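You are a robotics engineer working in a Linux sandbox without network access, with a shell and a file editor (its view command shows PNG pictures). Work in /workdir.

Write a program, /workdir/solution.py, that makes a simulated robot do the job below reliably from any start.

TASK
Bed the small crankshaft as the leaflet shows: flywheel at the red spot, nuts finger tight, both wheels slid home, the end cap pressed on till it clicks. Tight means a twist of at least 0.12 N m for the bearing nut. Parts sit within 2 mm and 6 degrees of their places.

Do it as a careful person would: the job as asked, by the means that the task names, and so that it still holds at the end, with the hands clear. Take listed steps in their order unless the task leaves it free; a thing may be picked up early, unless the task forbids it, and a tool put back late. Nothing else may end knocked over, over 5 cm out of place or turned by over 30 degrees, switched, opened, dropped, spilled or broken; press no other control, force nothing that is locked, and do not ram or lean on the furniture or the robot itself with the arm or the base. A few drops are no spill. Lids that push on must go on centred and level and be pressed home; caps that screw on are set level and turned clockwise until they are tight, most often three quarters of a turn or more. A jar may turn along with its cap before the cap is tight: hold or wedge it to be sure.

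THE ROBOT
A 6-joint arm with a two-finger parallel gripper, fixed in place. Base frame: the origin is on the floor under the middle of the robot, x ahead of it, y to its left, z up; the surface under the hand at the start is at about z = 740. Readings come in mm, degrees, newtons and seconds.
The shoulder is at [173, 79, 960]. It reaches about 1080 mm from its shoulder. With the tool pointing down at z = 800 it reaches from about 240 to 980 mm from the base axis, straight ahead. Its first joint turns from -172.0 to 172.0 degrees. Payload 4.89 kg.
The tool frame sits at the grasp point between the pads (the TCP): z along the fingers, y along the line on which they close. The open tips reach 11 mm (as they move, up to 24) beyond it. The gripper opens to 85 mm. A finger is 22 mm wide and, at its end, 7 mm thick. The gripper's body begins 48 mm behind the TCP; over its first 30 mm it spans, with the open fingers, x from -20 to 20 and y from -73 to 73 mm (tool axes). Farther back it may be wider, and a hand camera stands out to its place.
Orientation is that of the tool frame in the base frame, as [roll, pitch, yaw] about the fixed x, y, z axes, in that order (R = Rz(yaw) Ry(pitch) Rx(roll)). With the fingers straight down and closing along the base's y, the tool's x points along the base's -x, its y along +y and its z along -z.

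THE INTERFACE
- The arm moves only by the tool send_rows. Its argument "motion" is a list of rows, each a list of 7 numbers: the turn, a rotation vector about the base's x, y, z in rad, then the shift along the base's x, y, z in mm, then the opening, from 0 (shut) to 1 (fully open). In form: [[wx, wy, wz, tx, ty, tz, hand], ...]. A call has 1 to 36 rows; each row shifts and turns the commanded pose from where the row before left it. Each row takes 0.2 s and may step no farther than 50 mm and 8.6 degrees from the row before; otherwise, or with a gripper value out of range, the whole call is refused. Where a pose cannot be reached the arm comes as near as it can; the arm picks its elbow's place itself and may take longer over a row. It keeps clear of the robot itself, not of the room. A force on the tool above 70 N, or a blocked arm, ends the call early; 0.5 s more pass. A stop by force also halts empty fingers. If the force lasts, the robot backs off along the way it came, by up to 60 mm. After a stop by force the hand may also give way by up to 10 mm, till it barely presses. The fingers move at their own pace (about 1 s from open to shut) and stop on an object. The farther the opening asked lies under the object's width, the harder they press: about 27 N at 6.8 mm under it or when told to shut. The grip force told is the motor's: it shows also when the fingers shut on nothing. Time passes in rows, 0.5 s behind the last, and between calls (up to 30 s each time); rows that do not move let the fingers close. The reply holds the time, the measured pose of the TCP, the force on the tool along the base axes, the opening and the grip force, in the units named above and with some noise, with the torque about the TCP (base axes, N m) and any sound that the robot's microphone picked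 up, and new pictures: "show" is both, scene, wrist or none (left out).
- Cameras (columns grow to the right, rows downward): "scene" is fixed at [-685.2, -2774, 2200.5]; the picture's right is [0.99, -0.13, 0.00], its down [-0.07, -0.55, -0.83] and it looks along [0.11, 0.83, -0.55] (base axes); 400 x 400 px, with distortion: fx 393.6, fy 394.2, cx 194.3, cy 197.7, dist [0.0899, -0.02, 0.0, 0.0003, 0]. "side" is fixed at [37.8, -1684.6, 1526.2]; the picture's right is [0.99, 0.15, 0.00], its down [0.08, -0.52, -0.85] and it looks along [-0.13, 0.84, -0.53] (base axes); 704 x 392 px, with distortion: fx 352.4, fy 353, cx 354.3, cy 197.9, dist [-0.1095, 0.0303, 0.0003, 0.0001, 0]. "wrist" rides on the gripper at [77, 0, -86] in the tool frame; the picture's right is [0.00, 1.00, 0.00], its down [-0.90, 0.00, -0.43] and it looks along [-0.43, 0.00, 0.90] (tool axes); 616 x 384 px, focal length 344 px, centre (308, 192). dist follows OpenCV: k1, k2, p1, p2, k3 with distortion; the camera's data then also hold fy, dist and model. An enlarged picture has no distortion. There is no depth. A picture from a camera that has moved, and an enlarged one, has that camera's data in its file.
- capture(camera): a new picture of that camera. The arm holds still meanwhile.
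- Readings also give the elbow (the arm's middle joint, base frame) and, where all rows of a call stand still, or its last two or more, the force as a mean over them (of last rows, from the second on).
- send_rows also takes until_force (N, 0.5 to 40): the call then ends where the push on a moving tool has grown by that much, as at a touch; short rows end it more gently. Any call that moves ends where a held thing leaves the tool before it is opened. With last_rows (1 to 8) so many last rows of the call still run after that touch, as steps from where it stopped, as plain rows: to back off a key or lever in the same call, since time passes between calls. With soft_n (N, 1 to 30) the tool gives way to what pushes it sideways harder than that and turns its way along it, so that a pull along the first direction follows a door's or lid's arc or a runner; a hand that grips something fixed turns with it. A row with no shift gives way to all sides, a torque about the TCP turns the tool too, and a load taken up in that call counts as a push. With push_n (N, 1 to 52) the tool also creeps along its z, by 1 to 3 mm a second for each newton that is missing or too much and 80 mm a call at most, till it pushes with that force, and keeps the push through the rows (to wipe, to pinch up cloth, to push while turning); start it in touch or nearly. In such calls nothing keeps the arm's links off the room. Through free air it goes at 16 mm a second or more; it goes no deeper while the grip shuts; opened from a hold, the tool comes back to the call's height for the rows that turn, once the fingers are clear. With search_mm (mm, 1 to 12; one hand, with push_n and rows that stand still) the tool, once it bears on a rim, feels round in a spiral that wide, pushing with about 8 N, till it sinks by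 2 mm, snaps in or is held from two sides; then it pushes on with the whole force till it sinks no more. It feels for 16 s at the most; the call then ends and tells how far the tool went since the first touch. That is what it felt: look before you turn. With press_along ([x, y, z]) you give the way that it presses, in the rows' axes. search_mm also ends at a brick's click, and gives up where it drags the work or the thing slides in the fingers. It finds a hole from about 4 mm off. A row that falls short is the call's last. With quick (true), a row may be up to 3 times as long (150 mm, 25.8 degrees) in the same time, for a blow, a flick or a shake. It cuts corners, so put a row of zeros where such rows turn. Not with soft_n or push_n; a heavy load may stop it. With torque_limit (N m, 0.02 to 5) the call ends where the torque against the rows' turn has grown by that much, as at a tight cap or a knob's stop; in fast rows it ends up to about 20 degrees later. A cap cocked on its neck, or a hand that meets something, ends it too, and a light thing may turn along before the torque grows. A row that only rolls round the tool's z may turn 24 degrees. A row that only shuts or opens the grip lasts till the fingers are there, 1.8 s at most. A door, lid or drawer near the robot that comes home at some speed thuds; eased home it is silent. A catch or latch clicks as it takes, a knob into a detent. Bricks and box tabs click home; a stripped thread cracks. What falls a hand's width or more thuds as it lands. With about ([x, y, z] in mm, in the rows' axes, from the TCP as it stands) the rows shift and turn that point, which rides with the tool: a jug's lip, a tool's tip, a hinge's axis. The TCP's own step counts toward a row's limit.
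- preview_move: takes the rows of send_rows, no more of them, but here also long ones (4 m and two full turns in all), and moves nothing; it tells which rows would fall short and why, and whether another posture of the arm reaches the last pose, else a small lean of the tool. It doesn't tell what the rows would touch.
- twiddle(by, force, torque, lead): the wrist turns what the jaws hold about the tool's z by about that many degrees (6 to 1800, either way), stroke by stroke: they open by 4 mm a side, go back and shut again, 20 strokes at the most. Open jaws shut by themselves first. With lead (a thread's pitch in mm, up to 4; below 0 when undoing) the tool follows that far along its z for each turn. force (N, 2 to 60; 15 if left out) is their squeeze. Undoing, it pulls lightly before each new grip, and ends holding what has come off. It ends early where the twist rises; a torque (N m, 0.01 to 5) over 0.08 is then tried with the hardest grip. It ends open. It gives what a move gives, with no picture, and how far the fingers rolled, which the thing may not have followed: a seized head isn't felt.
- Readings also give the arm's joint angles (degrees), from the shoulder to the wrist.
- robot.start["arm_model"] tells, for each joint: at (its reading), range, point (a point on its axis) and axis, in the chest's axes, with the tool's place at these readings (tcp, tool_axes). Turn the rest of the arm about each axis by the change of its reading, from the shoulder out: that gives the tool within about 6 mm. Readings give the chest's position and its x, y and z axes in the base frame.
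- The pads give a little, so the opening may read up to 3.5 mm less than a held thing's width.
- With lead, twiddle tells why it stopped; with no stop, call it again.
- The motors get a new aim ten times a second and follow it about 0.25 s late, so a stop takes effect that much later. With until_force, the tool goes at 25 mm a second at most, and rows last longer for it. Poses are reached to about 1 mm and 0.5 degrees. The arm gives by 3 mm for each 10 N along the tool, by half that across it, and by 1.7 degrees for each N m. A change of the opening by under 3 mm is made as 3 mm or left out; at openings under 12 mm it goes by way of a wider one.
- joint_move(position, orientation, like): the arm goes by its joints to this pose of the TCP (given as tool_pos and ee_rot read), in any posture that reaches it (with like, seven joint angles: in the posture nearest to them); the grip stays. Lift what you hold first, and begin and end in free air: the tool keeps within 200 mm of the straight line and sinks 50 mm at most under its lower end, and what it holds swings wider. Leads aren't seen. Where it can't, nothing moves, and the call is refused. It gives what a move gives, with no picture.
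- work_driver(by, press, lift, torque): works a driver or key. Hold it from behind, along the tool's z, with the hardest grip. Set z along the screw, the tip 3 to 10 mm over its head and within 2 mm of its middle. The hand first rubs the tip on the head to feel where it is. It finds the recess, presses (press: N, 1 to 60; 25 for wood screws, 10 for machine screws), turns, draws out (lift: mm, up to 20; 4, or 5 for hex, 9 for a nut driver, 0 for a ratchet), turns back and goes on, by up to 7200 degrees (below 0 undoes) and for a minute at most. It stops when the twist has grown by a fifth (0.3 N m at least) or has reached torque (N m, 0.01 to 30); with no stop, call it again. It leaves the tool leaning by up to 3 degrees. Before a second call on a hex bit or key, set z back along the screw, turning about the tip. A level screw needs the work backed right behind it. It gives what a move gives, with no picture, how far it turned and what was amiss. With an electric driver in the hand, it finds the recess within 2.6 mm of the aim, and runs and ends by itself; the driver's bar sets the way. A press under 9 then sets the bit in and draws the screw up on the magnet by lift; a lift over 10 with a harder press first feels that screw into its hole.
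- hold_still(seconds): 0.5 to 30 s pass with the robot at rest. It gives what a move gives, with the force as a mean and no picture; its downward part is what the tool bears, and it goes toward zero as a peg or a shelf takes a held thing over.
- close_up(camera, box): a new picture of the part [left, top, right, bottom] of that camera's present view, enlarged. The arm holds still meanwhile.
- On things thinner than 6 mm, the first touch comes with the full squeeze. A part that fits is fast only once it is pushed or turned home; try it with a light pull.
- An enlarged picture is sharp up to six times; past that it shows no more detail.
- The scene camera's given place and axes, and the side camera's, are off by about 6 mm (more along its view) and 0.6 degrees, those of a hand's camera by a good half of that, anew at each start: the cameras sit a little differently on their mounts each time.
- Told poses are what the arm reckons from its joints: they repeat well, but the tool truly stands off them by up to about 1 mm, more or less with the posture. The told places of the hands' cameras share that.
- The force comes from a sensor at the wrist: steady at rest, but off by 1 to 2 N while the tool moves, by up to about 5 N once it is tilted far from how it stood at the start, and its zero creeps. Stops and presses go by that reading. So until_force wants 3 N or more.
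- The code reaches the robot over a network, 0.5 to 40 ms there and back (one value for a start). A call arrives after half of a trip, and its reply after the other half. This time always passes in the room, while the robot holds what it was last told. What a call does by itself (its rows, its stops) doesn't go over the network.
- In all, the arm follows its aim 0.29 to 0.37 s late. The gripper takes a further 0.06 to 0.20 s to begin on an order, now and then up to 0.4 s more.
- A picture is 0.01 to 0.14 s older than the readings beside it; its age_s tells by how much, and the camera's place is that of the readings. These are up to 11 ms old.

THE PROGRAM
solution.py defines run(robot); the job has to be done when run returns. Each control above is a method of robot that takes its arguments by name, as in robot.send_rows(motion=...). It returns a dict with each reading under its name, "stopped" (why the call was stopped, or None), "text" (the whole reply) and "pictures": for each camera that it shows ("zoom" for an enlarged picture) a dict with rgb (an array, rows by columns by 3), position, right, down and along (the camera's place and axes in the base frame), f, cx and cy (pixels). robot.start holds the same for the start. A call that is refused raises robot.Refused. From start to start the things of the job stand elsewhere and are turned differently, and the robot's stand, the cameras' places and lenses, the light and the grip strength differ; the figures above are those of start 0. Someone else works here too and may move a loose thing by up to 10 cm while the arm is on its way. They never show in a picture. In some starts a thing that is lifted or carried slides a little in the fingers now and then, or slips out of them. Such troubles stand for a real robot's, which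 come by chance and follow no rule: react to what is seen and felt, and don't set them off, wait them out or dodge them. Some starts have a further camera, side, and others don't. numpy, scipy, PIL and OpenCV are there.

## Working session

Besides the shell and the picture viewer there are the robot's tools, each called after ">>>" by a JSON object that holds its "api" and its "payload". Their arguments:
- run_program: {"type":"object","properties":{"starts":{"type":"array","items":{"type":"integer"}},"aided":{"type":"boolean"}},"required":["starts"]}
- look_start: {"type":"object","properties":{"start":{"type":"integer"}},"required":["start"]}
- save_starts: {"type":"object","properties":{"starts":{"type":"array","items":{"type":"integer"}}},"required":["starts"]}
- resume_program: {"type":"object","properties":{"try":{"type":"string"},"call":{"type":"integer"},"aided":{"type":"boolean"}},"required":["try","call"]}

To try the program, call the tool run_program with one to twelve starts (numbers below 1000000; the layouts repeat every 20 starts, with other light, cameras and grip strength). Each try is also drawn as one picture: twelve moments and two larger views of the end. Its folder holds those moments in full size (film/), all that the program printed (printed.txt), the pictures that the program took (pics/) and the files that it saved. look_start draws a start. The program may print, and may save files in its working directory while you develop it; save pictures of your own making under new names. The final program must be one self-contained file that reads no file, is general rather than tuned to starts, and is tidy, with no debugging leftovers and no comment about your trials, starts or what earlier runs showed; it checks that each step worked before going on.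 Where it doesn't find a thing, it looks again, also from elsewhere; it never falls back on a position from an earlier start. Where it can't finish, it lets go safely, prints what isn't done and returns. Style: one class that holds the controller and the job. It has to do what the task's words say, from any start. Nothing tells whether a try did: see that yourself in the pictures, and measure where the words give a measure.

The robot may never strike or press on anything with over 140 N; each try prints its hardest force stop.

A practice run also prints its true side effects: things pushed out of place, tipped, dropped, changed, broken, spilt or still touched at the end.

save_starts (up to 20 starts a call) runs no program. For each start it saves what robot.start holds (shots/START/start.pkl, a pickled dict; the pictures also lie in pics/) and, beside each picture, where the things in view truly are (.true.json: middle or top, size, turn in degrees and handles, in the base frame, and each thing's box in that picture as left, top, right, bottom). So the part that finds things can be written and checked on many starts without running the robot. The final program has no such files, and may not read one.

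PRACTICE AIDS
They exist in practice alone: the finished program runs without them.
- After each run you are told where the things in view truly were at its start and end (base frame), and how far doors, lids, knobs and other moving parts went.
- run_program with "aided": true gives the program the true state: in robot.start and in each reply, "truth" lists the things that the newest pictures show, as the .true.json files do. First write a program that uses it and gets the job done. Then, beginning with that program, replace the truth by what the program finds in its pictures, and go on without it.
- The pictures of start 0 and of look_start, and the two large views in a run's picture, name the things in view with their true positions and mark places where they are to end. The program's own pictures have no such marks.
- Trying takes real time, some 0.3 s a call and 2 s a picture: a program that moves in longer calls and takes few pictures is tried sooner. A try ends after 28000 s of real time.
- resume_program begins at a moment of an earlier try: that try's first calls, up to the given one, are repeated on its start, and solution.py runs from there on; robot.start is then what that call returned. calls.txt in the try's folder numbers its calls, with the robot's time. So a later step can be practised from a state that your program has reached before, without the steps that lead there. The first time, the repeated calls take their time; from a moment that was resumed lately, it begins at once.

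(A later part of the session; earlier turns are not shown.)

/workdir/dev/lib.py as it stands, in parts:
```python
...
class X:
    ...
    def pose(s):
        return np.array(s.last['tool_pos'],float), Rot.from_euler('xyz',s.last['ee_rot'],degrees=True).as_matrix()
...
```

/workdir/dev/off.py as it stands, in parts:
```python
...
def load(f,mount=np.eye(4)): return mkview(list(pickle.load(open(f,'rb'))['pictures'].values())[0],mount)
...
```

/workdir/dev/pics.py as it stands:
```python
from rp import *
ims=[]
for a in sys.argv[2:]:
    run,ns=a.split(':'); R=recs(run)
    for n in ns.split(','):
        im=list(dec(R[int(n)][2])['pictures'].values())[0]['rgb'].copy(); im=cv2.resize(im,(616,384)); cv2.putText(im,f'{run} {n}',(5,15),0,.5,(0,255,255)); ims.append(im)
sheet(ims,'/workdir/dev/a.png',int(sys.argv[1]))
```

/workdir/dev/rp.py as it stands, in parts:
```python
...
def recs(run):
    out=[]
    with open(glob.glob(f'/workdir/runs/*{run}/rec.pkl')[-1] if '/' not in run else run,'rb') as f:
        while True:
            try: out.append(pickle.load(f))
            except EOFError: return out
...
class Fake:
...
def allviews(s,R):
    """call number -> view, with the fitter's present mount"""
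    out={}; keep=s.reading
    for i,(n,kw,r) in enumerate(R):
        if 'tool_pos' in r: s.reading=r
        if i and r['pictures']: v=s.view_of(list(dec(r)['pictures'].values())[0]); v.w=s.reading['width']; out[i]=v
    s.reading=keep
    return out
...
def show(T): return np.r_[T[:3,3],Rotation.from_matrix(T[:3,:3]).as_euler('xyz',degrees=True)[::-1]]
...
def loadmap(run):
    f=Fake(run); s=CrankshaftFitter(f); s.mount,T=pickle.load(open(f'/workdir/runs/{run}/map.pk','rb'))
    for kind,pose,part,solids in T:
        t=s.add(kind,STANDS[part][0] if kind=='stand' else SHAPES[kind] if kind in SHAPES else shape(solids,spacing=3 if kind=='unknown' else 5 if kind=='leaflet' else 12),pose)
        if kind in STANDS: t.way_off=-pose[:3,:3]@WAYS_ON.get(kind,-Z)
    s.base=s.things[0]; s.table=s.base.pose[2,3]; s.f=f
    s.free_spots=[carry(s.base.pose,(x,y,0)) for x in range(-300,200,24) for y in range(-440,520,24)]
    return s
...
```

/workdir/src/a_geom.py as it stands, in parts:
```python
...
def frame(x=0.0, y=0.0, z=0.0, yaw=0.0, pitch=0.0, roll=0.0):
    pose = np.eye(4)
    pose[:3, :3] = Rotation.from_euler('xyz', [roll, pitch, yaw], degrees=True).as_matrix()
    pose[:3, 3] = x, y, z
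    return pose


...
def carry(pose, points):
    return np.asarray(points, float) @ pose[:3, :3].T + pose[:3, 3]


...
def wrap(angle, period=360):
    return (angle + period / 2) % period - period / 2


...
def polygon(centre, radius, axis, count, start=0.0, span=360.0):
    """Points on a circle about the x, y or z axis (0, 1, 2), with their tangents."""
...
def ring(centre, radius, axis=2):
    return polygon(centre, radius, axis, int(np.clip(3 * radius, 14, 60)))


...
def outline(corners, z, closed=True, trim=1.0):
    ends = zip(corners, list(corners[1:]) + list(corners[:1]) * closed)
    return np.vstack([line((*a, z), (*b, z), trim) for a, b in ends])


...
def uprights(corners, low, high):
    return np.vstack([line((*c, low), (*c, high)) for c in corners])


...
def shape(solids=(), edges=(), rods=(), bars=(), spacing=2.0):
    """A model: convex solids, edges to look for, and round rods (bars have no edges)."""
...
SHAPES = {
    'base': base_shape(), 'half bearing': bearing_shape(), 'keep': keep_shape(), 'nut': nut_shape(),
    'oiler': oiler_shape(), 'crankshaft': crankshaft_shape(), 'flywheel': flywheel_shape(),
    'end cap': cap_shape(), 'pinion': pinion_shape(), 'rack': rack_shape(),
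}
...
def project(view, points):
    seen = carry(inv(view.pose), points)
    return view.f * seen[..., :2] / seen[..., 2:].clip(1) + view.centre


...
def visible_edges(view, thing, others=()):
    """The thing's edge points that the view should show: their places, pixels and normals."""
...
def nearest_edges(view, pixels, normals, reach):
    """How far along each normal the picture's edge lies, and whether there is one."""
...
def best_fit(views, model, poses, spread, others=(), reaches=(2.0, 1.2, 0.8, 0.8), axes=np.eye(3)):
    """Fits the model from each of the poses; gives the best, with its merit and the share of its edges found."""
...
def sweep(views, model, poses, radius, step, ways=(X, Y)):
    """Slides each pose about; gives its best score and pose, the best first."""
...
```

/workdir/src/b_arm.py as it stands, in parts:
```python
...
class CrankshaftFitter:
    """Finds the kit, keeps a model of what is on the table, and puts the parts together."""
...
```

```bash
cd /workdir && sed -n 395,425p src/a_geom.py; cut -c1-200 runs/023_start88/log.txt | grep -v base_in_view | head -150
```

```text
def at_rest(kind, pose, level):
    """The pose in which a part that is let go just so comes to lie on that level."""
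    (turn, height, _), twin = max(itertools.product(RESTS[kind], TWINS[kind]),
                                  key=lambda pair: (pose @ pair[1])[2, :3] @ pair[0][0][2, :3])
    return frame(*pose[:2, 3], level + height, heading((pose @ twin @ inv(turn))[:2, 0])) @ turn


# ---------------------------------------------------------------- the hand

DOWN = frame(pitch=180)    # fingers down and closing along y, the camera on the robot's side
SHOULDER = np.array([60.0, 0.0, 960.0])    # where the arm's first two axes meet
CAMERA_TILT = 25.5
TABLE_Z = 740.0
HOVER = 55.0      # how far back from a grip the hand looks at the part
RELEASE = 8.0     # how much the fingers open to let go


def tip_length(opening):
    """How far the fingertips reach beyond the TCP."""
    return 24.1 - 57.15 * (1 - np.sqrt(1 - ((opening / 2 - 5.3) / 57.15) ** 2))


def hand_boxes(opening):
    """The gripper and the wrist as boxes in the tool frame: their least and greatest corners."""
    tip, half = tip_length(opening), opening / 2
    boxes = [((-20, -73, -100), (20, 73, -62)), ((-38, -38, -160), (38, 38, -85)),
             ((-53, -18, -125), (98, 18, -78)), ((-60, -60, -300), (60, 60, -160)),
             ((-19, -half - 36, -62), (19, half + 36, tip - 52))]
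    for side in SIDES:
        for width, out, low, high in ((11, 7, 0, 7), (11, 13, 7, 37), (18, 16, 37, 42), (18, 32, 42, 54)):
[65] map_parts [('nut', [212.0, 238.9, 8.5, -170.8, -30.0, 90.0]), ('keep', [170.0, 305.9, 4.3, 112.0, 0.0, -0.0]), ('oile', [165.0, 159.0, 13.8, -0.0, -0.0, 0.0]), ('nut', [116.4, 131.0, 8.5, 24.0, -
[65] == plan half bearing ([-102.9, -140.2, 8.8, 103.6, -0.0, -0.0], 'cost 0.1', 'in_hand', [-0.0, -0.0, 17.4, 0.0, -0.0, 180.0], 40) 
[70] still_there True [0.3, 0.3, -0.1, 0.1, 0.0, 0.0]
[74] take None   [-103.1, -140.0, 81.3]
[78] see_held [-0.2  0.  -0.5] [-0.  -1.9  0. ] w 28.1
[79] offer [0.3, -50.1, 82.7, 180.0, -1.9, -180.0]
[83] slide_on True off [0.4 0.  0.5] F [-0. -0.  1.] calls 4 stopped in row 19: the force on the tool changed b
[88] inspect short 0.3 [0.0, -50.0, 66.3, -0.1, 0.3, -0.7]
[88] == plan half bearing ([-123.6, 341.1, 8.8, 40.4, -0.0, -0.0], 'cost 0.2', 'in_hand', [-0.0, -0.0, 17.4, 180.0, -0.0, 180.0], 40) 
[91] still_there True [0.2, 0.2, 0.1, -0.1, -0.0, 0.0]
[95] take None   [-123.6, 341.7, 80.8]
[99] see_held [-0.5  0.  -0.2] [ 0.  -0.1  0. ] w 28.1
[100] offer [0.1, 49.9, 82.5, -179.9, -0.1, 180.0]
[104] slide_on True off [-0.2  0.1  3.3] F [ 0. -0.  1.] calls 4 stopped in row 18: the force on the tool changed b
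[109] inspect short 0.0 [0.0, 50.0, 66.0, -0.3, 0.1, -0.9]
[109] == plan crankshaft ([120.0, -0.5, 44.2, 0.1, -0.0, 0.0], 'cost 0.3', 'in_hand', [0.0, 0.0, 14.4, 90.0, 0.0, 180.0], 40) 
[113] still_there True [0.5, 1.1, -0.3, -0.1, 0.0, 0.0]
[117] take None   [119.9, 0.6, 94.3]
[121] see_held [0.1 0.1 0. ] [0.  0.1 0. ] w 27.7
[122] offer [-0.5, 0.4, 89.9, 90.0, 0.1, 180.0]
[126] slide_on True off [0.2 0.1 0.3] F [-0. -0. -3.] calls 4 stopped in row 15: the force on the tool changed b
[130] inspect short -0.4 [0.0, 0.0, 74.6, 0.2, -0.0, -0.3]
[130] == plan half bearing ([43.2, 181.9, 8.4, -31.6, -0.0, -180.0], 'cost 0.5', 'in_hand', [0.0, -0.0, 25.4, 180.0, -0.0, 0.0], 40) 
[134] still_there True [0.5, -0.1, 0.2, -0.1, -0.0, -0.0]
[139] take None   [43.7, 181.7, 88.6]
[143] see_held [-0.3 -0.  -0.3] [ 0.   0.4 -0. ] w 28.1
[144] offer [-0.2, -50.0, 109.0, 180.0, 0.4, 180.0]
[148] slide_on True off [ 0.2  0.1 -0.2] F [0. 0. 1.] calls 4 stopped in row 12: the force on the tool changed b
[152] inspect short -0.3 [0.0, -50.0, 83.7, 179.7, -0.1, 179.4]
[152] == plan half bearing ([-9.0, 279.6, 8.5, -13.8, -0.0, -180.0], 'cost 0.5', 'in_hand', [-0.0, -0.0, 25.4, 180.0, 0.0, 0.0], 40) 
[157] still_there True [0.3, -0.4, 0.2, 0.3, 0.0, -0.0]
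[162] take None   [-8.3, 280.0, 88.4]
[166] see_held [-0.5  0.  -0.1] [-0.   0.3  0. ] w 28.1
[167] offer [-0.1, 49.9, 108.9, -179.9, 0.3, -180.0]
[171] slide_on True off [ 0.4  0.1 -0.4] F [-0. -0.  0.] calls 4 stopped in row 12: the force on the tool changed b
[176] inspect short 0.9 [0.0, 50.0, 84.9, 179.6, 0.0, -179.9]
[176] == plan keep ([-174.1, 210.8, 4.3, 75.7, -0.0, -0.0], 'cost 0.4', 'in_hand', [-0.0, 0.0, 21.0, 180.0, 0.0, 180.0], 34) 
[179] still_there True [0.5, -0.1, 0.1, -0.1, -0.0, 0.0]
[184] take None   [-173.8, 211.0, 79.9]
[188] see_held [ 0.  -0.1 -0.2] [-0.  -0.2  0. ] w 22.0
[189] offer [-0.1, -49.8, 118.6, 180.0, -0.2, -180.0]
[194] slide_on True off [ 0.1  0.2 -0.8] F [-0.  0.  1.] calls 5 stopped in row 5: it sank and bears again, or is h
[198] inspect short 0.1 [0.0, -50.0, 98.1, 0.8, 0.6, 1.0]
[198] == plan keep ([170.0, 305.9, 4.3, 112.0, 0.0, -0.0], 'cost 3.6', 'in_hand', [24.4, -0.0, 30.4, -0.0, -15.0, 180.0], 34) 
[203] still_there True [0.1, -0.3, -0.2, 0.0, 0.0, -0.0]
[207] take None   [187.4, 264.3, 80.3]
[211] see_held [ 0.3 -0.  -0.4] [-0.  -0.3  0. ] w 22.0
[212] offer [31.3, 49.9, 121.5, -179.9, -15.3, -180.0]
[216] slide_on True off [ 0.3  0.8 -1.1] F [-1.  1.  7.] calls 4 None
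[221] inspect short 0.8 [0.0, 50.0, 98.8, 0.2, 0.9, 0.1]
[221] == plan nut ([140.1, -224.2, 5.6, 42.1, -0.0, -0.0], 'cost 2.8', 'in_hand', [-3.3, -0.0, 24.8, 36.0, -31.8, 159.0], 29) ASIDE
[225] still_there True [-0.3, -0.3, 0.1, -3.1, -0.0, 0.0]
[225] take None   [125.7, -267.8, 71.1]
[225] == plan nut ([140.1, -224.6, 5.7, 39.0, -0.0, -0.0], 'cost 2.9', 'in_hand', [-3.2, -0.0, 24.7, 36.0, -31.8, 159.0], 29) ASIDE
[228] still_there True [-0.0, -0.0, 0.1, 1.1, -0.0, 0.0]
[232] take None   [123.2, -267.5, 71.8]
[234] see_held [ 2.3  0.1 -2.6] [ 0. -0.  0.] w 16.7
[240] put_aside None   [-168.3, -211.0, 64.1]
[240] == plan nut ([-188.0, -176.0, 5.5, 90.0, -0.0, -0.0], 'cost 0.0', 'in_hand', [0.0, -0.0, 20.5, 30.0, 0.0, 180.0], 29) 
[243] still_there True [-0.5, 0.1, 0.1, 1.6, 0.0, -0.0]
[247] take None   [-188.2, -176.0, 81.3]
[251] see_held [ 0.1 -0.  -1. ] [ 0.  -0.2 -0. ] w 16.7
[252] offer [-27.5, -50.0, 134.8, 150.1, -0.2, 180.0]
[256] slide_on True off [0.5 0.3 1.1] F [-0.  0. -0.] calls 4 stopped in row 4: the force on the tool changed by
[260] tighten True   [-27.6, -49.2, 175.2]
[262] inspect short 0.7 [-27.0, -50.0, 109.2, 55.0, -0.0, -0.3]
[262] == plan nut ([208.0, 29.8, 8.4, 113.4, -30.0, 90.0], 'cost 2.7', 'in_hand', [-0.0, 0.0, 20.4, 90.0, 30.0, -90.0], 31.5) ASIDE
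[265] still_there True [-0.1, 0.1, -0.2, 0.8, -12.7, -7.5]
[265] take None   [207.0, 30.2, 83.6]
[265] == plan nut ([207.9, 29.6, 8.5, 98.7, -30.0, 90.0], 'cost 2.6', 'in_hand', [-0.0, -0.0, 20.4, 90.0, 30.0, -90.0], 31.5) ASIDE
[268] still_there True [0.1, -0.1, -0.1, 0.8, 12.3, 7.2]
[268] take None   [207.0, 30.2, 83.5]
[268] == plan nut ([207.8, 29.7, 8.4, 112.9, -30.0, 90.0], 'cost 2.7', 'in_hand', [-0.0, -0.0, 20.4, 90.0, 30.0, -90.0], 31.5) ASIDE
[271] still_there True [-0.1, 0.1, -0.1, 0.2, -6.9, -4.0]
[271] take None   [206.9, 29.9, 83.4]
[271] == plan nut ([207.7, 29.5, 8.4, 104.9, -30.0, 90.0], 'cost 2.7', 'in_hand', [0.0, 0.0, 20.4, 90.0, 30.0, -90.0], 31.5) ASIDE
[274] still_there True [0.2, -0.1, -0.0, 0.1, 3.5, 2.0]
[274] take None   [206.9, 29.9, 83.4]
[274] == plan nut ([207.6, 29.7, 8.5, 109.0, -30.0, 90.0], 'cost 2.7', 'in_hand', [0.0, 0.0, 20.4, 90.0, 30.0, -90.0], 31.5) ASIDE
[277] still_there True [-0.1, 0.1, 0.1, 0.1, 4.1, 2.4]
[277] take None   [206.9, 29.9, 83.4]
[277] == plan nut ([207.7, 29.6, 8.5, 113.7, -30.0, 90.0], 'cost 2.7', 'in_hand', [-0.0, 0.0, 20.4, 90.0, 30.0, -90.0], 31.5) ASIDE
[280] still_there True [-0.0, 0.0, 0.1, 0.8, -12.5, -7.4]
[280] take None   [206.9, 29.9, 83.4]
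[280] == plan nut ([207.8, 29.7, 8.5, 99.3, -30.0, 90.0], 'cost 2.6', 'in_hand', [-0.0, 0.0, 20.4, 90.0, 30.0, -90.0], 31.5) ASIDE
[283] still_there True [-0.0, 0.0, -0.0, 0.8, 12.2, 7.2]
[283] take None   [206.9, 29.8, 83.4]
[283] == plan nut ([207.7, 29.6, 8.5, 113.4, -30.0, 90.0], 'cost 2.7', 'in_hand', [0.0, 0.0, 20.4, 90.0, 30.0, -90.0], 31.5) ASIDE
[286] still_there True [-0.2, 0.1, -0.0, 1.0, -13.8, -8.2]
[286] take None   [206.9, 29.8, 83.4]
[286] == plan nut ([207.8, 29.4, 8.5, 97.3, -30.0, 90.0], 'cost 2.6', 'in_hand', [0.0, 0.0, 20.4, 90.0, 30.0, -90.0], 31.5) ASIDE
[289] still_there True [0.2, -0.2, -0.1, 0.8, 12.6, 7.4]
[289] take None   [206.9, 29.8, 83.3]
[289] == plan nut ([207.6, 29.7, 8.5, 112.0, -30.0, 90.0], 'cost 2.7', 'in_hand', [0.0, 0.0, 20.4, 90.0, 30.0, -90.0], 31.5) ASIDE
[292] still_there True [-0.2, 0.2, 0.1, 1.0, -13.8, -8.1]
[292] take None   [206.9, 29.8, 83.3]
[292] == plan nut ([207.8, 29.4, 8.5, 96.0, -30.0, 90.0], 'cost 2.6', 'in_hand', [-0.0, 0.0, 20.4, 90.0, 30.0, -90.0], 31.5) ASIDE
[295] still_there True [0.2, -0.2, -0.1, 0.9, 12.9, 7.6]
[295] take None   [206.9, 29.8, 83.3]
[295] == plan nut ([207.7, 29.7, 8.5, 110.9, -30.0, 90.0], 'cost 2.7', 'in_hand', [0.0, 0.0, 20.4, 90.0, 30.0, -90.0], 31.5) ASIDE
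[298] still_there True [-0.3, 0.2, 0.1, 1.0, -13.9, -8.2]
[298] take None   [206.9, 29.8, 83.3]
[298] == plan nut ([207.9, 29.4, 8.5, 94.9, -30.0, 90.0], 'cost 2.6', 'in_hand', [0.0, 0.0, 20.4, 90.0, 30.0, -90.0], 31.5) ASIDE
[302] still_there True [0.5, -0.3, -0.2, 0.9, 13.3, 7.8]
[302] take None   [207.9, 30.0, 84.0]
[302] == plan nut ([207.7, 29.9, 8.5, 110.2, -30.0, 90.0], 'cost 2.7', 'in_hand', [0.0, 0.0, 20.4, 90.0, 30.0, -90.0], 31.5) ASIDE
[305] still_there True [-0.3, 0.2, -0.1, 1.0, -13.9, -8.2]
[305] take None   [207.6, 30.7, 84.0]
[305] == plan nut ([207.8, 29.5, 8.5, 94.2, -30.0, 90.0], 'cost 2.6', 'in_hand', [0.0, 0.0, 20.4, 90.0, 30.0, -90.0], 31.5) ASIDE
[308] still_there True [0.2, -0.1, -0.2, 0.0, -0.2, -0.1]
[315] still_there False [-0.0, 0.0, 0.0, 0.0, 0.0, 0.0]
[315] !! lose nut [208.  30.   9.] not held
[315] take None   [207.2, 29.5, 83.7]
[322] map_parts [('nut', [181.6, -48.6, 5.7, 14.9, -0.0, 0.0])]
[322] find_again None   [191.5, -44.7, 115.8]
[322] == plan nut ([181.6, -48.6, 5.7, 14.9, -0.0, 0.0], 'cost 0.0', 'in_hand', [0.0, 0.0, 20.5, 150.0, 0.0, 180.0], 29) 
[325] still_there True [-0.4, -0.8, 0.0, -3.4, -0.0, -0.0]
[329] take None   [180.4, -49.8, 81.3]
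[333] see_held [-0.   0.  -0.8] [-0. -0.  0.] w 16.7
[334] offer [25.8, 50.8, 135.7, 150.1, -0.0, -180.0]
[338] slide_on True off [-0.3 -0.   0.8] F [-2. -0.  6.] calls 4 None
[342] tighten True   [27.1, 49.8, 174.9]
[346] inspect None [27.0, 50.0, 108.5, 0.0, 0.0, 0.0]
[346] !! lose nut [ 27.  50. 109.] not held
[351] map_parts []
[370] map_parts []
[370] find_again None   [214.0, 279.4, 313.8]
[370] == plan nut ([116.4, 131.0, 8.5, 24.0, -30.0, 90.0], 'cost 2.8', 'in_hand', [0.0, 0.0, 20.4, 90.0, 30.0, -90.0], 31.5) ASIDE
[373] still_there True [0.1, -0.1, -0.7, 0.9, -13.4, -7.9]
[373] take None   [117.2, 130.8, 84.3]
[373] == plan nut ([116.3, 131.7, 8.5, 8.5, -30.0, 90.0], 'cost 2.8', 'in_hand', [-0.0, -0.0, 20.4, 90.0, 30.0, -90.0], 31.5) ASIDE
[376] still_there True [0.1, -0.1, 0.0, 0.1, 3.5, 2.0]
[376] take None   [117.2, 132.0, 84.2]
[376] == plan nut ([116.4, 131.7, 8.4, 12.5, -30.0, 90.0], 'cost 2.8', 'in_hand', [0.0, 0.0, 20.4, 90.0, 30.0, -90.0], 31.5) ASIDE
[379] still_there True [-0.0, -0.0, 0.3, 0.9, -13.5, -8.0]
[379] take None   [117.2, 132.0, 84.2]
[379] == plan nut ([116.5, 131.4, 8.4, -3.1, -30.0, 90.0], 'cost 2.9', 'in_hand', [-0.0, -0.0, 20.4, 90.0, 30.0, -90.0], 31.5) ASIDE
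[382] still_there True [0.2, -0.1, -0.1, 0.0, -0.0, -0.0]
[386] take None   [117.3, 131.5, 83.8]
[388] see_held [0.1 0.2 1.2] [ 0. -0. -0.] w 18.6
[394] put_aside None   [-164.7, 423.5, 74.1]
[394] == plan nut ([-164.0, 424.0, 8.5, 90.0, -30.0, 90.0], 'cost 8.8', 'in_hand', [-1.7, 0.0, 26.0, 63.4, 14.5, -153.4], 31.5) ASIDE
[397] still_there False [0.0, 0.0, 0.0, 0.0, 0.0, 0.0]
[397] !! lose nut [-164.  424.    8.] not held
[397] take None   [-95.1, 423.0, 50.5]
[411] map_parts [('nut', [-164.0, 423.8, 5.7, 17.6, -0.0, 0.0]), ('unkn', [-365.4, 463.8, -0.0, -0.0, -0.0, 0.0]), ('unkn', [-369.0, 213.9, -0.0, -0.0, -0.0, 0.0])]
[430] map_parts []
[430] find_again None   [214.4, 279.2, 314.3]
[430] == plan nut ([-164.0, 423.8, 5.7, 17.6, -0.0, 0.0], 'cost 0.1', 'in_hand', [-0.0, 0.0, 20.5, -150.0, 0.0, -180.0], 29) 
[433] still_there False [0.0, 0.0, 0.0, 0.0, 0.0, -0.0]
```

```bash
cd /workdir/dev && python pics.py 3 023_start82:285,287 023_start84:280,282 023_start97:283,285 2>&1 | tail -3; grep -n "inspect" ../runs/023_start{97,99}/log.txt | tail -12
```

```text
    im=list(dec(R[int(n)][2])['pictures'].values())[0]['rgb'].copy(); im=cv2.resize(im,(616,384)); cv2.putText(im,f'{run} {n}',(5,15),0,.5,(0,255,255)); ims.append(im)
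       ~~~~~~~~~~~~~~~~~~~~~~~~~~~~~~~~~~~~~~~~~~~~^^^
IndexError: list index out of range
../runs/023_start97/log.txt:74:[246] inspect short -0.5 [-27.0, -50.0, 108.0, 50.1, -0.2, -0.1]
../runs/023_start97/log.txt:93:[283] inspect short 0.5 [27.0, 50.0, 109.0, 51.8, -0.1, -0.4]
../runs/023_start97/log.txt:103:[303] inspect short 0.8 [27.0, -50.0, 109.3, 42.3, 0.1, -0.3]
../runs/023_start97/log.txt:126:[359] inspect short 2.2 [-27.0, 50.0, 110.7, 42.7, -0.3, -0.1]
../runs/023_start99/log.txt:10:[85] inspect short 0.1 [0.0, -50.0, 66.1, -0.3, -0.2, -0.7]
../runs/023_start99/log.txt:19:[105] inspect short 0.0 [0.0, 50.0, 66.0, -0.3, 0.4, -0.8]
../runs/023_start99/log.txt:28:[127] inspect short 0.1 [0.0, 0.0, 75.1, -0.2, 0.0, -0.3]
../runs/023_start99/log.txt:37:[148] inspect short -0.3 [0.0, -50.0, 83.7, -179.8, -0.3, 179.4]
../runs/023_start99/log.txt:46:[169] inspect short -0.3 [0.0, 50.0, 83.7, 179.8, -0.3, 179.8]
../runs/023_start99/log.txt:55:[191] inspect short 0.5 [0.0, -50.0, 98.5, 0.6, 0.6, 0.9]
../runs/023_start99/log.txt:64:[215] inspect short -0.8 [0.0, 50.0, 97.2, 0.5, 0.4, 0.5]
../runs/023_start99/log.txt:82:[275] inspect short 2.4 [-27.0, -50.0, 110.9, 51.7, -0.0, -0.4]
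```

```bash
cd /workdir/dev && python pics.py 3 023_start82:285,287 023_start84:280,282 023_start88:265,268,344,346,397,433,243,262 2>&1 | tail -3; python - <<'E'
from rp import *
R=recs('023_start88')
for i in (265,344,397):
    print(i,[t for t in R[i][2]['truth'] if 'nut' in str(t)][:3])
E
```

```text
265 [{'name': 'bearing nut', 'centre': [824.0, 96.0, 745.0], 'size': [17.0, 20.0, 11.0], 'yaw': 70.0, 'tilt': 0, 'foot_top_z': [740.0, 751.0]}, {'name': 'bearing nut', 'centre': [727.0, -9.0, 745.0], 'size': [17.0, 20.0, 11.0], 'yaw': 99.0, 'tilt': 0, 'foot_top_z': [740.0, 751.0]}, {'name': 'bearing nut', 'centre': [818.0, -110.0, 745.0], 'size': [17.0, 20.0, 11.0], 'yaw': -43.0, 'tilt': 0, 'foot_top_z': [740.0, 751.0]}]
344 [{'name': 'bearing nut', 'centre': [824.0, 96.0, 745.0], 'size': [17.0, 20.0, 11.0], 'yaw': 70.0, 'tilt': 0, 'foot_top_z': [740.0, 751.0]}, {'name': 'bearing nut', 'centre': [727.0, -9.0, 745.0], 'size': [17.0, 20.0, 11.0], 'yaw': 99.0, 'tilt': 0, 'foot_top_z': [740.0, 751.0]}, {'name': 'bearing nut', 'centre': [637.0, -90.0, 849.0], 'size': [17.0, 20.0, 11.0], 'yaw': -65.0, 'tilt': 0, 'foot_top_z': [843.0, 854.0]}]
397 [{'name': 'bearing nut', 'centre': [824.0, 96.0, 745.0], 'size': [17.0, 20.0, 11.0], 'yaw': 70.0, 'tilt': 0, 'foot_top_z': [740.0, 751.0]}, {'name': 'bearing nut', 'centre': [447.0, 284.0, 745.0], 'size': [17.0, 20.0, 11.0], 'yaw': -164.0, 'tilt': 0, 'foot_top_z': [740.0, 751.0]}]
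```

View /workdir/dev/a.png

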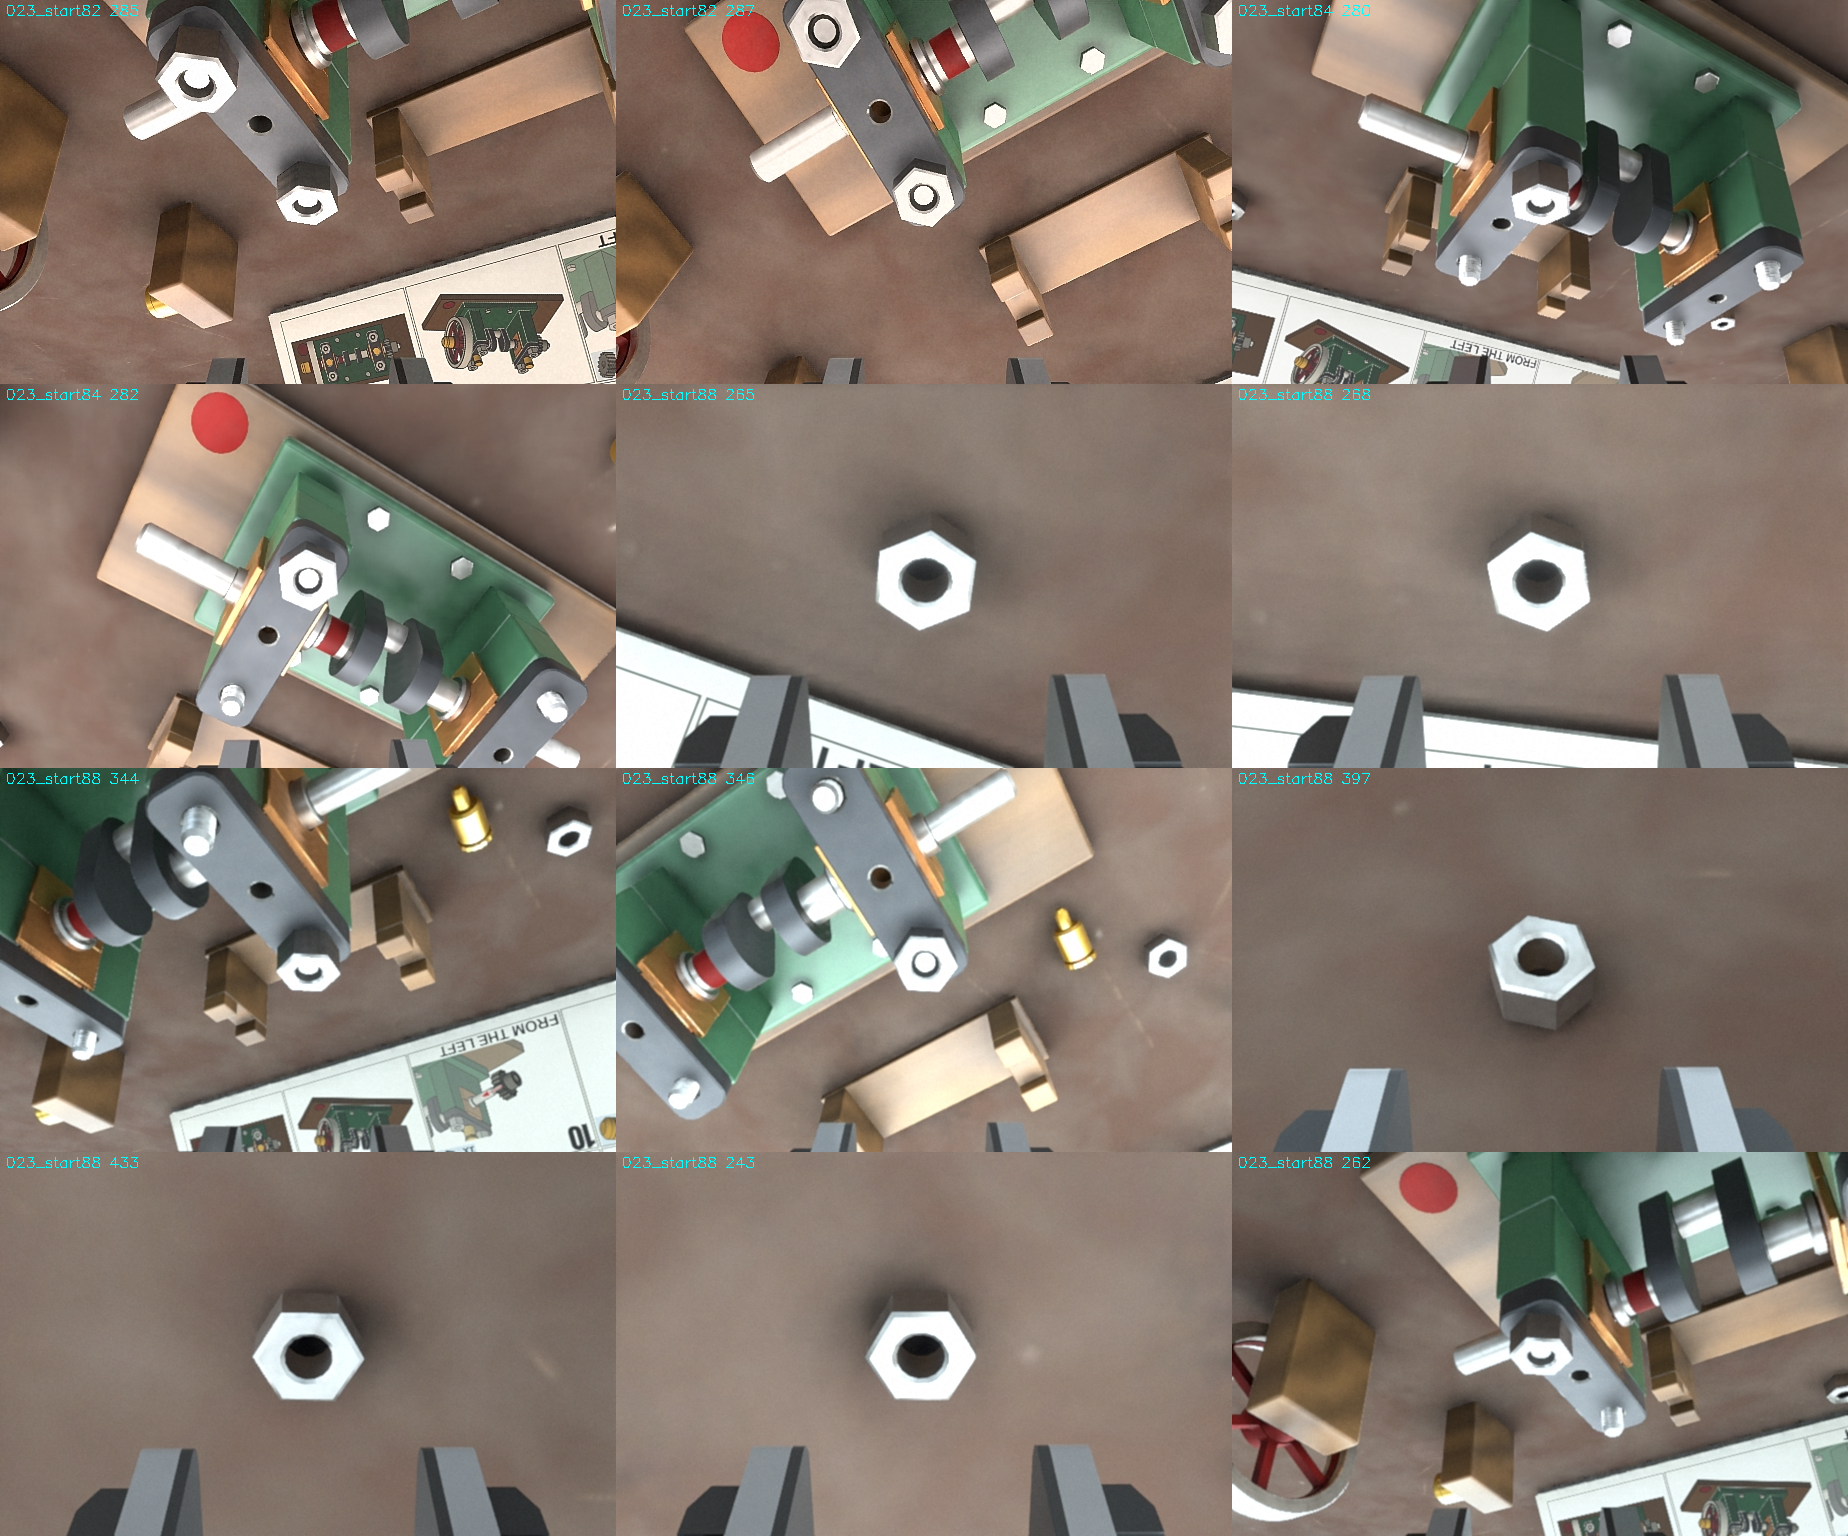

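```bash
cd /workdir/dev && cat > t23.py <<'E'
from rp import *
import re
DS=[]
for run in sorted(os.path.basename(f) for f in glob.glob('/workdir/runs/023_*')):
    s=loadmap(run); R=s.f.R; V=allviews(s,R)
    for i,v in V.items():
        if v.f<600: continue
        for t in R[i][2].get('truth',[]):
            if t['name']=='bearing nut' and t['tilt']==0 and t['foot_top_z'][0] in (740,843):
                c=np.array(t['centre']); c[2]=s.table+(5.5 if t['foot_top_z'][0]==740 else 108.5)
                px=project(v,c)
                if norm(px-np.array([308,192]))<60: 
                    v2=Bag(**vars(v)); v2.image=np.uint8(v.image.round()); DS.append((run,i,v2,c,t['yaw'],t['foot_top_z'][0]))
pickle.dump(DS,open('nuts.pk','wb')); print(len(DS))
E
python t23.py; cat > t24.py <<'E'
from rp import *
DS=pickle.load(open('nuts.pk','rb'))
def model(k,r,up=True):
    corners = polygon((0, 0, 0), 9.8, 2, 6)[:, :2]
    return shape([np.array([(*c, z) for c in corners for z in (-5.5, 5.5)])],[outline(k * corners, 5.5)]*(k>0)+[ring((0, 0, 5.5), r)]*(r>0)+[uprights(corners, -2, 2)]*up)
M=model(.98,4.65,False); out=[]
for run,i,v,c,yaw,z in DS[::3]:
    v.image=np.float32(v.image)
    p=sweep([v],M,[frame(*c,y) for y in range(0,60,5)],3,.5)[0][1]
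    t=best_fit([v],M,[p],(1.5,1.5,.1,0,0,3))
    r=[]
    for m in (model(1,0,False),model(0,4.65,False)):
        T=Bag(shape=m,pose=t.pose)
        own,px,nn=visible_edges(v,T,v.hand)
        mis,found=nearest_edges(v,px,nn,5)
        sc=v.f/carry(inv(v.pose),t.pose[:3,3])[2]
        cc=project(v,carry(t.pose,(0,0,5.5))); sg=np.sign(((px-cc)*nn).sum(1))
        r+=list(np.percentile((mis*sg/sc)[found],(15,50,85)))
    out.append(r); print(run,i,z,'%.2f'%t.share,np.array(r),wrap(show(t.pose)[3]-yaw,60).round())
print(np.median(out,0))
E
python t24.py | awk 'NR%2==0' | tail -50
```

```text
Traceback (most recent call last):
  File "/workdir/dev/t23.py", line 5, in <module>
    s=loadmap(run); R=s.f.R; V=allviews(s,R)
  File "/workdir/dev/rp.py", line 45, in loadmap
    t=s.add(kind,STANDS[part][0] if kind=='stand' else SHAPES[kind] if kind in SHAPES else shape(solids,spacing=3 if kind=='unknown' else 5 if kind=='leaflet' else 12),pose)
                 ~~~~~~^^^^^^
KeyError: None
Traceback (most recent call last):
  File "/workdir/dev/t24.py", line 2, in <module>
    DS=pickle.load(open('nuts.pk','rb'))
                   ~~~~^^^^^^^^^^^^^^^^
FileNotFoundError: [Errno 2] No such file or directory: 'nuts.pk'
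```

```bash
cd /workdir/dev && python - <<'E'
s=open('rp.py').read()
s=s.replace("STANDS[part][0] if kind=='stand' else","STANDS[part][0] if kind=='stand' and part else")
s+='''
def loadstate(run,n=None):
    """the fitter as it stood at the last state dump up to call n"""
    f=Fake(run); s=CrankshaftFitter(f); d=glob.glob(f'/workdir/runs/*{run}')[-1]
    ns=sorted(int(os.path.basename(p)[5:-3]) for p in glob.glob(d+'/state*.pk')); k=max(x for x in ns if n is None or x<=n)
    s.__dict__.update(pickle.load(open(f'{d}/state{k}.pk','rb'))); s.f=f; f.i=k
    s.reading=next(r for _,_,r in f.R[k::-1] if 'tool_pos' in r)
    for t in s.things:
        if t.kind in SHAPES: t.shape=SHAPES[t.kind]
    return s
'''
open('rp.py','w').write(s)
E
python t23.py;python t24.py | awk 'NR%2==0' | tail -50
```

```text
253
023_start80 58 740.0 0.84 [-0.15  0.02  0.33 -0.3  -0.1   0.09] -0.0
023_start80 265 843.0 0.66 [-0.05  0.16  0.36 -0.48 -0.35 -0.09] 2.0
023_start80 363 843.0 0.66 [-0.05  0.23  0.5  -0.55 -0.35  0.2 ] 2.0
023_start81 235 740.0 0.74 [-0.1   0.11  0.41 -0.32 -0.2  -0.04] -1.0
023_start81 303 740.0 0.87 [-0.23 -0.03  0.31 -0.19  0.02  0.37] 1.0
023_start81 353 740.0 0.84 [-0.13 -0.07  0.27 -0.43 -0.24 -0.15] -1.0
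023_start81 450 843.0 0.68 [-0.25 -0.02  0.31 -0.84 -0.08  0.5 ] -0.0
023_start81 539 740.0 0.87 [-0.17 -0.06  0.25 -0.46 -0.16 -0.04] 0.0
023_start81 608 740.0 0.97 [-0.24 -0.16  0.15 -0.38 -0.2  -0.07] -0.0
023_start82 239 843.0 0.79 [-0.04  0.05  0.31 -0.43 -0.31 -0.13] -1.0
023_start84 260 740.0 1.00 [-0.19 -0.03  0.22 -0.31 -0.19 -0.04] 0.0
023_start87 61 740.0 0.92 [-0.22 -0.11  0.16 -0.26 -0.16  0.11] 2.0
023_start87 257 740.0 0.74 [-0.12  0.14  0.28 -0.87 -0.68 -0.61] 4.0
023_start87 319 843.0 0.55 [-0.08  0.15  0.38 -0.66 -0.29 -0.15] 1.0
023_start88 262 843.0 0.55 [-0.1   0.2   0.46 -0.52 -0.41 -0.08] -1.0
023_start88 280 740.0 0.74 [-0.1   0.13  0.43 -0.38 -0.23 -0.12] -1.0
023_start88 298 740.0 0.79 [-0.09  0.12  0.4  -0.36 -0.22 -0.13] -1.0
023_start88 344 843.0 0.53 [-0.07  0.2   0.54 -0.65 -0.4  -0.05] 0.0
023_start88 397 740.0 0.87 [-0.11  0.04  0.17 -0.41 -0.23 -0.12] -1.0
023_start88 480 740.0 0.95 [-0.1   0.16  0.23 -0.37 -0.25  0.03] -1.0
023_start88 574 843.0 0.66 [-0.13  0.14  0.54 -0.51 -0.36 -0.18] -1.0
023_start88 641 740.0 0.76 [-0.11  0.09  0.33 -0.48 -0.23 -0.17] -0.0
023_start89 52 740.0 0.79 [-0.11  0.11  0.34 -0.33 -0.21 -0.03] 0.0
023_start91 63 740.0 0.97 [-0.16  0.01  0.28 -0.38 -0.19 -0.08] -0.0
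023_start91 265 740.0 0.95 [-0.14 -0.05  0.18 -0.38 -0.2  -0.12] -0.0
023_start91 329 740.0 0.97 [-0.17  0.04  0.23 -0.44 -0.2   0.11] -0.0
023_start91 365 740.0 0.92 [-0.13 -0.05  0.26 -0.4  -0.22 -0.13] -0.0
023_start91 408 740.0 1.00 [-0.09 -0.01  0.06 -0.32 -0.25 -0.11] 1.0
023_start91 461 843.0 0.16 [-0.35  0.05  0.24  0.01  0.24  0.48] 29.0
023_start93 55 740.0 0.87 [-0.22 -0.05  0.3  -0.41 -0.08  0.26] 0.0/tmp/core_6103.py:64: RuntimeWarning: invalid value encountered in divide
  return vector / norm(vector)
Traceback (most recent call last):
  File "/workdir/dev/t24.py", line 18, in <module>
    r+=list(np.percentile((mis*sg/sc)[found],(15,50,85)))
            ~~~~~~~~~~~~~^^^^^^^^^^^^^^^^^^^^^^^^^^^^^^^
IndexError: index -1 is out of bounds for axis 0 with size 0
```

```bash
cd /workdir/dev && cat held.py t20.py t21.py; grep -h -B3 "see_held" ../runs/023_*/log.txt | grep -A3 "plan nut" | grep see_held | head -0; for r in ../runs/023_*; do awk '/== plan/{k=$4} /see_held/{if(k=="nut")print FILENAME,$0}' $r/log.txt; done | cut -c9-110 | head -60
```

```text
from rp import *
import re
def held_cases(pattern='021_*'):
    out=[]
    for d in sorted(glob.glob('/workdir/runs/'+pattern)):
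        run=os.path.basename(d); s=loadmap(run); R=s.f.R; cur=None
        for l in open(d+'/log.txt'):
            m=re.match(r"\[(\d+)\] == plan ([a-z ]+?) \(.*'in_hand', \[(.*?)\]",l)
            if m: cur=(m.group(2),frame(*np.array(m.group(3).split(','),float)))
            m=re.match(r'\[(\d+)\] see_held',l)
            if m and cur:
                n=int(m.group(1)); s.reading=R[n-1][2]
                v=s.view_of(dec(R[n][2])['pictures']['zoom']); out.append((run,n,*cur,v)); cur=None
    return out
from held import *
C=[c for c in held_cases() if c[2]=='nut' and abs(c[3][0,3])<0.1][:30]
for rc,rr,zt in ((9.8,4.35,5.4),(9.4,4.35,5.4),(9.2,4.35,5.5),(9.2,4.7,5.5),(9.0,4.7,5.5),(9.2,5.0,5.5),(9.4,4.7,5.5)):
    corners=polygon((0,0,0),9.8,2,6)[:,:2]; top=polygon((0,0,0),rc,2,6)[:,:2]
    sh=shape([np.array([(*c,z) for c in corners for z in(-5.5,5.5)])],[outline(top,zt),ring((0,0,zt),rr),uprights(corners,-2,2)])
    res=[]
    for run,n,kind,ih,v in C:
        t=Bag(shape=sh,pose=v.tool@ih); share=fit([v],t,(4,.3,4,.1,.1,.1),reaches=(1.5,1.2,.8,.6,.6),axes=v.tool)
        res.append(np.r_[(inv(v.tool)@t.pose-ih)[:3,3],share])
    print(rc,rr,np.median(res,0),np.std(res,0))
from held import *
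import collections
C=held_cases(); s=loadmap('021_start64'); D=collections.defaultdict(list); t0=time.time()
for run,n,kind,ih,v in C:
    s.held=Bag(kind=kind,shape=SHAPES[kind],in_hand=ih,width=v.hand and {'nut':17,'oiler':15,'keep':22,'half bearing':28,'crankshaft':28,'flywheel':16,'end cap':22,'pinion':20}[kind])
    s.tool=lambda: v.tool; s.picture=lambda *a: v
    s.see_held(); d=(s.held.in_hand-ih)[:3,3]; r=turn_between(ih,s.held.in_hand)
    D[kind].append(np.r_[d,r])
    if np.abs(d).max()>1.5 or np.abs(r).max()>1.5:
        f,so=support([v],Bag(shape=SHAPES[kind],pose=v.tool@s.held.in_hand)); print(run,n,kind,d.round(1),r.round(1),round(f/so,2))
for k,v in D.items(): print(k,len(v),np.median(v,0))
print((time.time()-t0)/len(C))
023_start80/log.txt [231] see_held [ 0.   0.  -0.4] [-0.  -0.1 -0. ] w 16.6
023_start80/log.txt [254] see_held [-0.  -0.  -0.3] [ 0. -0. -0.] w 17.0
023_start80/log.txt [276] see_held [-0.   0.  -0.6] [-0. -0.  0.] w 16.6
023_start80/log.txt [300] see_held [-0.   0.  -0.9] [ 0.   0.1 -0. ] w 16.6
023_start81/log.txt [257] see_held [ 0.1  0.  -0.4] [ 0.  -0.1 -0. ] w 16.8
023_start81/log.txt [344] see_held [ 0.1  0.  -0.6] [-0. -0.  0.] w 19.5
023_start81/log.txt [361] see_held [ 0.2 -0.  -0.2] [ 0.  -0.2 -0. ] w 16.8
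023_start81/log.txt [385] see_held [-3.1  0.1 -4.8] [ 0.   0.1 -0. ] w 16.8
023_start81/log.txt [387] see_held [-0.1 -0.   0.1] [ 0.   0.1 -0. ] w 16.8
023_start81/log.txt [433] see_held [ 0.1  0.  -0.4] [ 0.  -0.1 -0. ] w 16.8
023_start81/log.txt [488] see_held [ 0.  -0.1  0.3] [-0.  0.  0.] w 19.1
023_start81/log.txt [503] see_held [ 0.1 -0.1  1.8] [ 0. -0. -0.] w 17.2
023_start81/log.txt [517] see_held [ 0.1 -0.1  1.3] [ 0. -0. -0.] w 16.8
023_start81/log.txt [531] see_held [ 0.1 -0.1  1.3] [ 0. -0. -0.] w 16.8
023_start81/log.txt [649] see_held [-0.  -0.  -0.6] [ 0.  0. -0.] w 17.2
023_start81/log.txt [660] see_held [-0.1  0.1 -2.6] [ 0.   0.1 -0. ] w 16.8
023_start81/log.txt [670] see_held [ 0.  -0.  -0.2] [ 0.  0. -0.] w 16.8
023_start81/log.txt [687] see_held [ 0.1  0.  -0.4] [ 0.  -0.1 -0. ] w 17.2
023_start82/log.txt [228] see_held [-0.1  0.  -1.5] [-0.   0.1  0. ] w 16.6
023_start82/log.txt [250] see_held [-0.1  0.1  0. ] [-0.   0.1  0. ] w 16.6
023_start82/log.txt [274] see_held [0.  0.1 0.3] [ 0. -0. -0.] w 19.6
023_start84/log.txt [268] see_held [-0.1  0.1 -1.1] [-0.   0.1  0. ] w 16.8
023_start87/log.txt [225] see_held [-0.  -0.  -0.8] [-0.   0.1  0. ] w 16.8
023_start87/log.txt [248] see_held [0.1 0.  1. ] [ 0.  -0.1 -0. ] w 17.2
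023_start87/log.txt [269] see_held [0.  0.  0.3] [-0.  -0.1  0. ] w 17.2
023_start87/log.txt [291] see_held [ 0.4  0.1 -0.3] [ 0.  0. -0.] w 17.2
023_start87/log.txt [308] see_held [ 0.   0.  -0.3] [ 0. -0. -0.] w 16.8
023_start88/log.txt [234] see_held [ 2.3  0.1 -2.6] [ 0. -0.  0.] w 16.7
023_start88/log.txt [251] see_held [ 0.1 -0.  -1. ] [ 0.  -0.2 -0. ] w 16.7
023_start88/log.txt [333] see_held [-0.   0.  -0.8] [-0. -0.  0.] w 16.7
023_start88/log.txt [388] see_held [0.1 0.2 1.2] [ 0. -0. -0.] w 18.6
023_start88/log.txt [557] see_held [ 0.2  0.  -0.5] [ 0.  -0.3 -0. ] w 16.7
023_start88/log.txt [680] see_held [ 0.3  0.  -1. ] [ 0.  -0.3  0. ] w 16.7
023_start91/log.txt [256] see_held [0.1 0.1 0.4] [ 0.  -0.1  0. ] w 17.1
023_start91/log.txt [273] see_held [ 0.   0.2 -0.5] [ 0. -0.  0.] w 16.8
023_start91/log.txt [293] see_held [0.1 0.3 0.3] [ 0. -0. -0.] w 16.8
023_start91/log.txt [312] see_held [0.  0.2 0.3] [ 0. -0.  0.] w 16.8
023_start91/log.txt [344] see_held [-0.   0.1  2.4] [-0.  0.  0.] w 19.6
023_start91/log.txt [393] see_held [-0.   0.2 -2.2] [0.  0.1 0. ] w 16.8
023_start91/log.txt [435] see_held [ 0.   0.2 -1.9] [0. 0. 0.] w 16.8
023_start93/log.txt [245] see_held [0.1 0.  0. ] [-0. -0. -0.] w 16.7
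023_start93/log.txt [266] see_held [1.  0.2 3.8] [ 0.  0. -0.] w 16.7
023_start93/log.txt [284] see_held [0.2 0.  0. ] [-0.  -0.2  0. ] w 16.7
023_start93/log.txt [311] see_held [-0.2  0.   0.1] [ 0.   0.1 -0. ] w 19.6
023_start93/log.txt [328] see_held [0.2 0.  0.5] [-0.  -0.3 -0. ] w 16.7
023_start93/log.txt [354] see_held [-0. -0.  2.] [-0. -0.  0.] w 19.2
023_start93/log.txt [369] see_held [0.  0.1 1.7] [-0. -0.  0.] w 18.8
023_start93/log.txt [426] see_held [ 0.1 -0.   0.1] [ 0.  -0.1 -0. ] w 17.3
023_start96/log.txt [288] see_held [-0.  -0.  -3.1] [-0.   0.1  0. ] w 16.8
023_start96/log.txt [337] see_held [-0.   0.  -0.5] [-0.  0.  0.] w 16.8
023_start96/log.txt [360] see_held [0.1 0.  0.1] [ 0.  -0.1 -0. ] w 16.8
023_start96/log.txt [382] see_held [0.  0.  0.2] [ 0.  -0.1 -0. ] w 16.8
023_start97/log.txt [235] see_held [ 0.1 -0.  -0.2] [ 0.  -0.1 -0. ] w 16.6
023_start97/log.txt [274] see_held [-0.1  0.  -1.5] [ 0.   0.1 -0. ] w 16.6
023_start97/log.txt [294] see_held [ 0.1  0.  -0.2] [-0. -0.  0.] w 16.6
023_start97/log.txt [313] see_held [ 0.2  0.1 -0.1] [ 0.  -0.1  0. ] w 16.6
023_start97/log.txt [346] see_held [0.1 0.  0.2] [ 0.  -0.1 -0. ] w 16.6
023_start99/log.txt [262] see_held [ 0.   0.  -0.4] [-0.  -0.1 -0. ] w 16.7
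```

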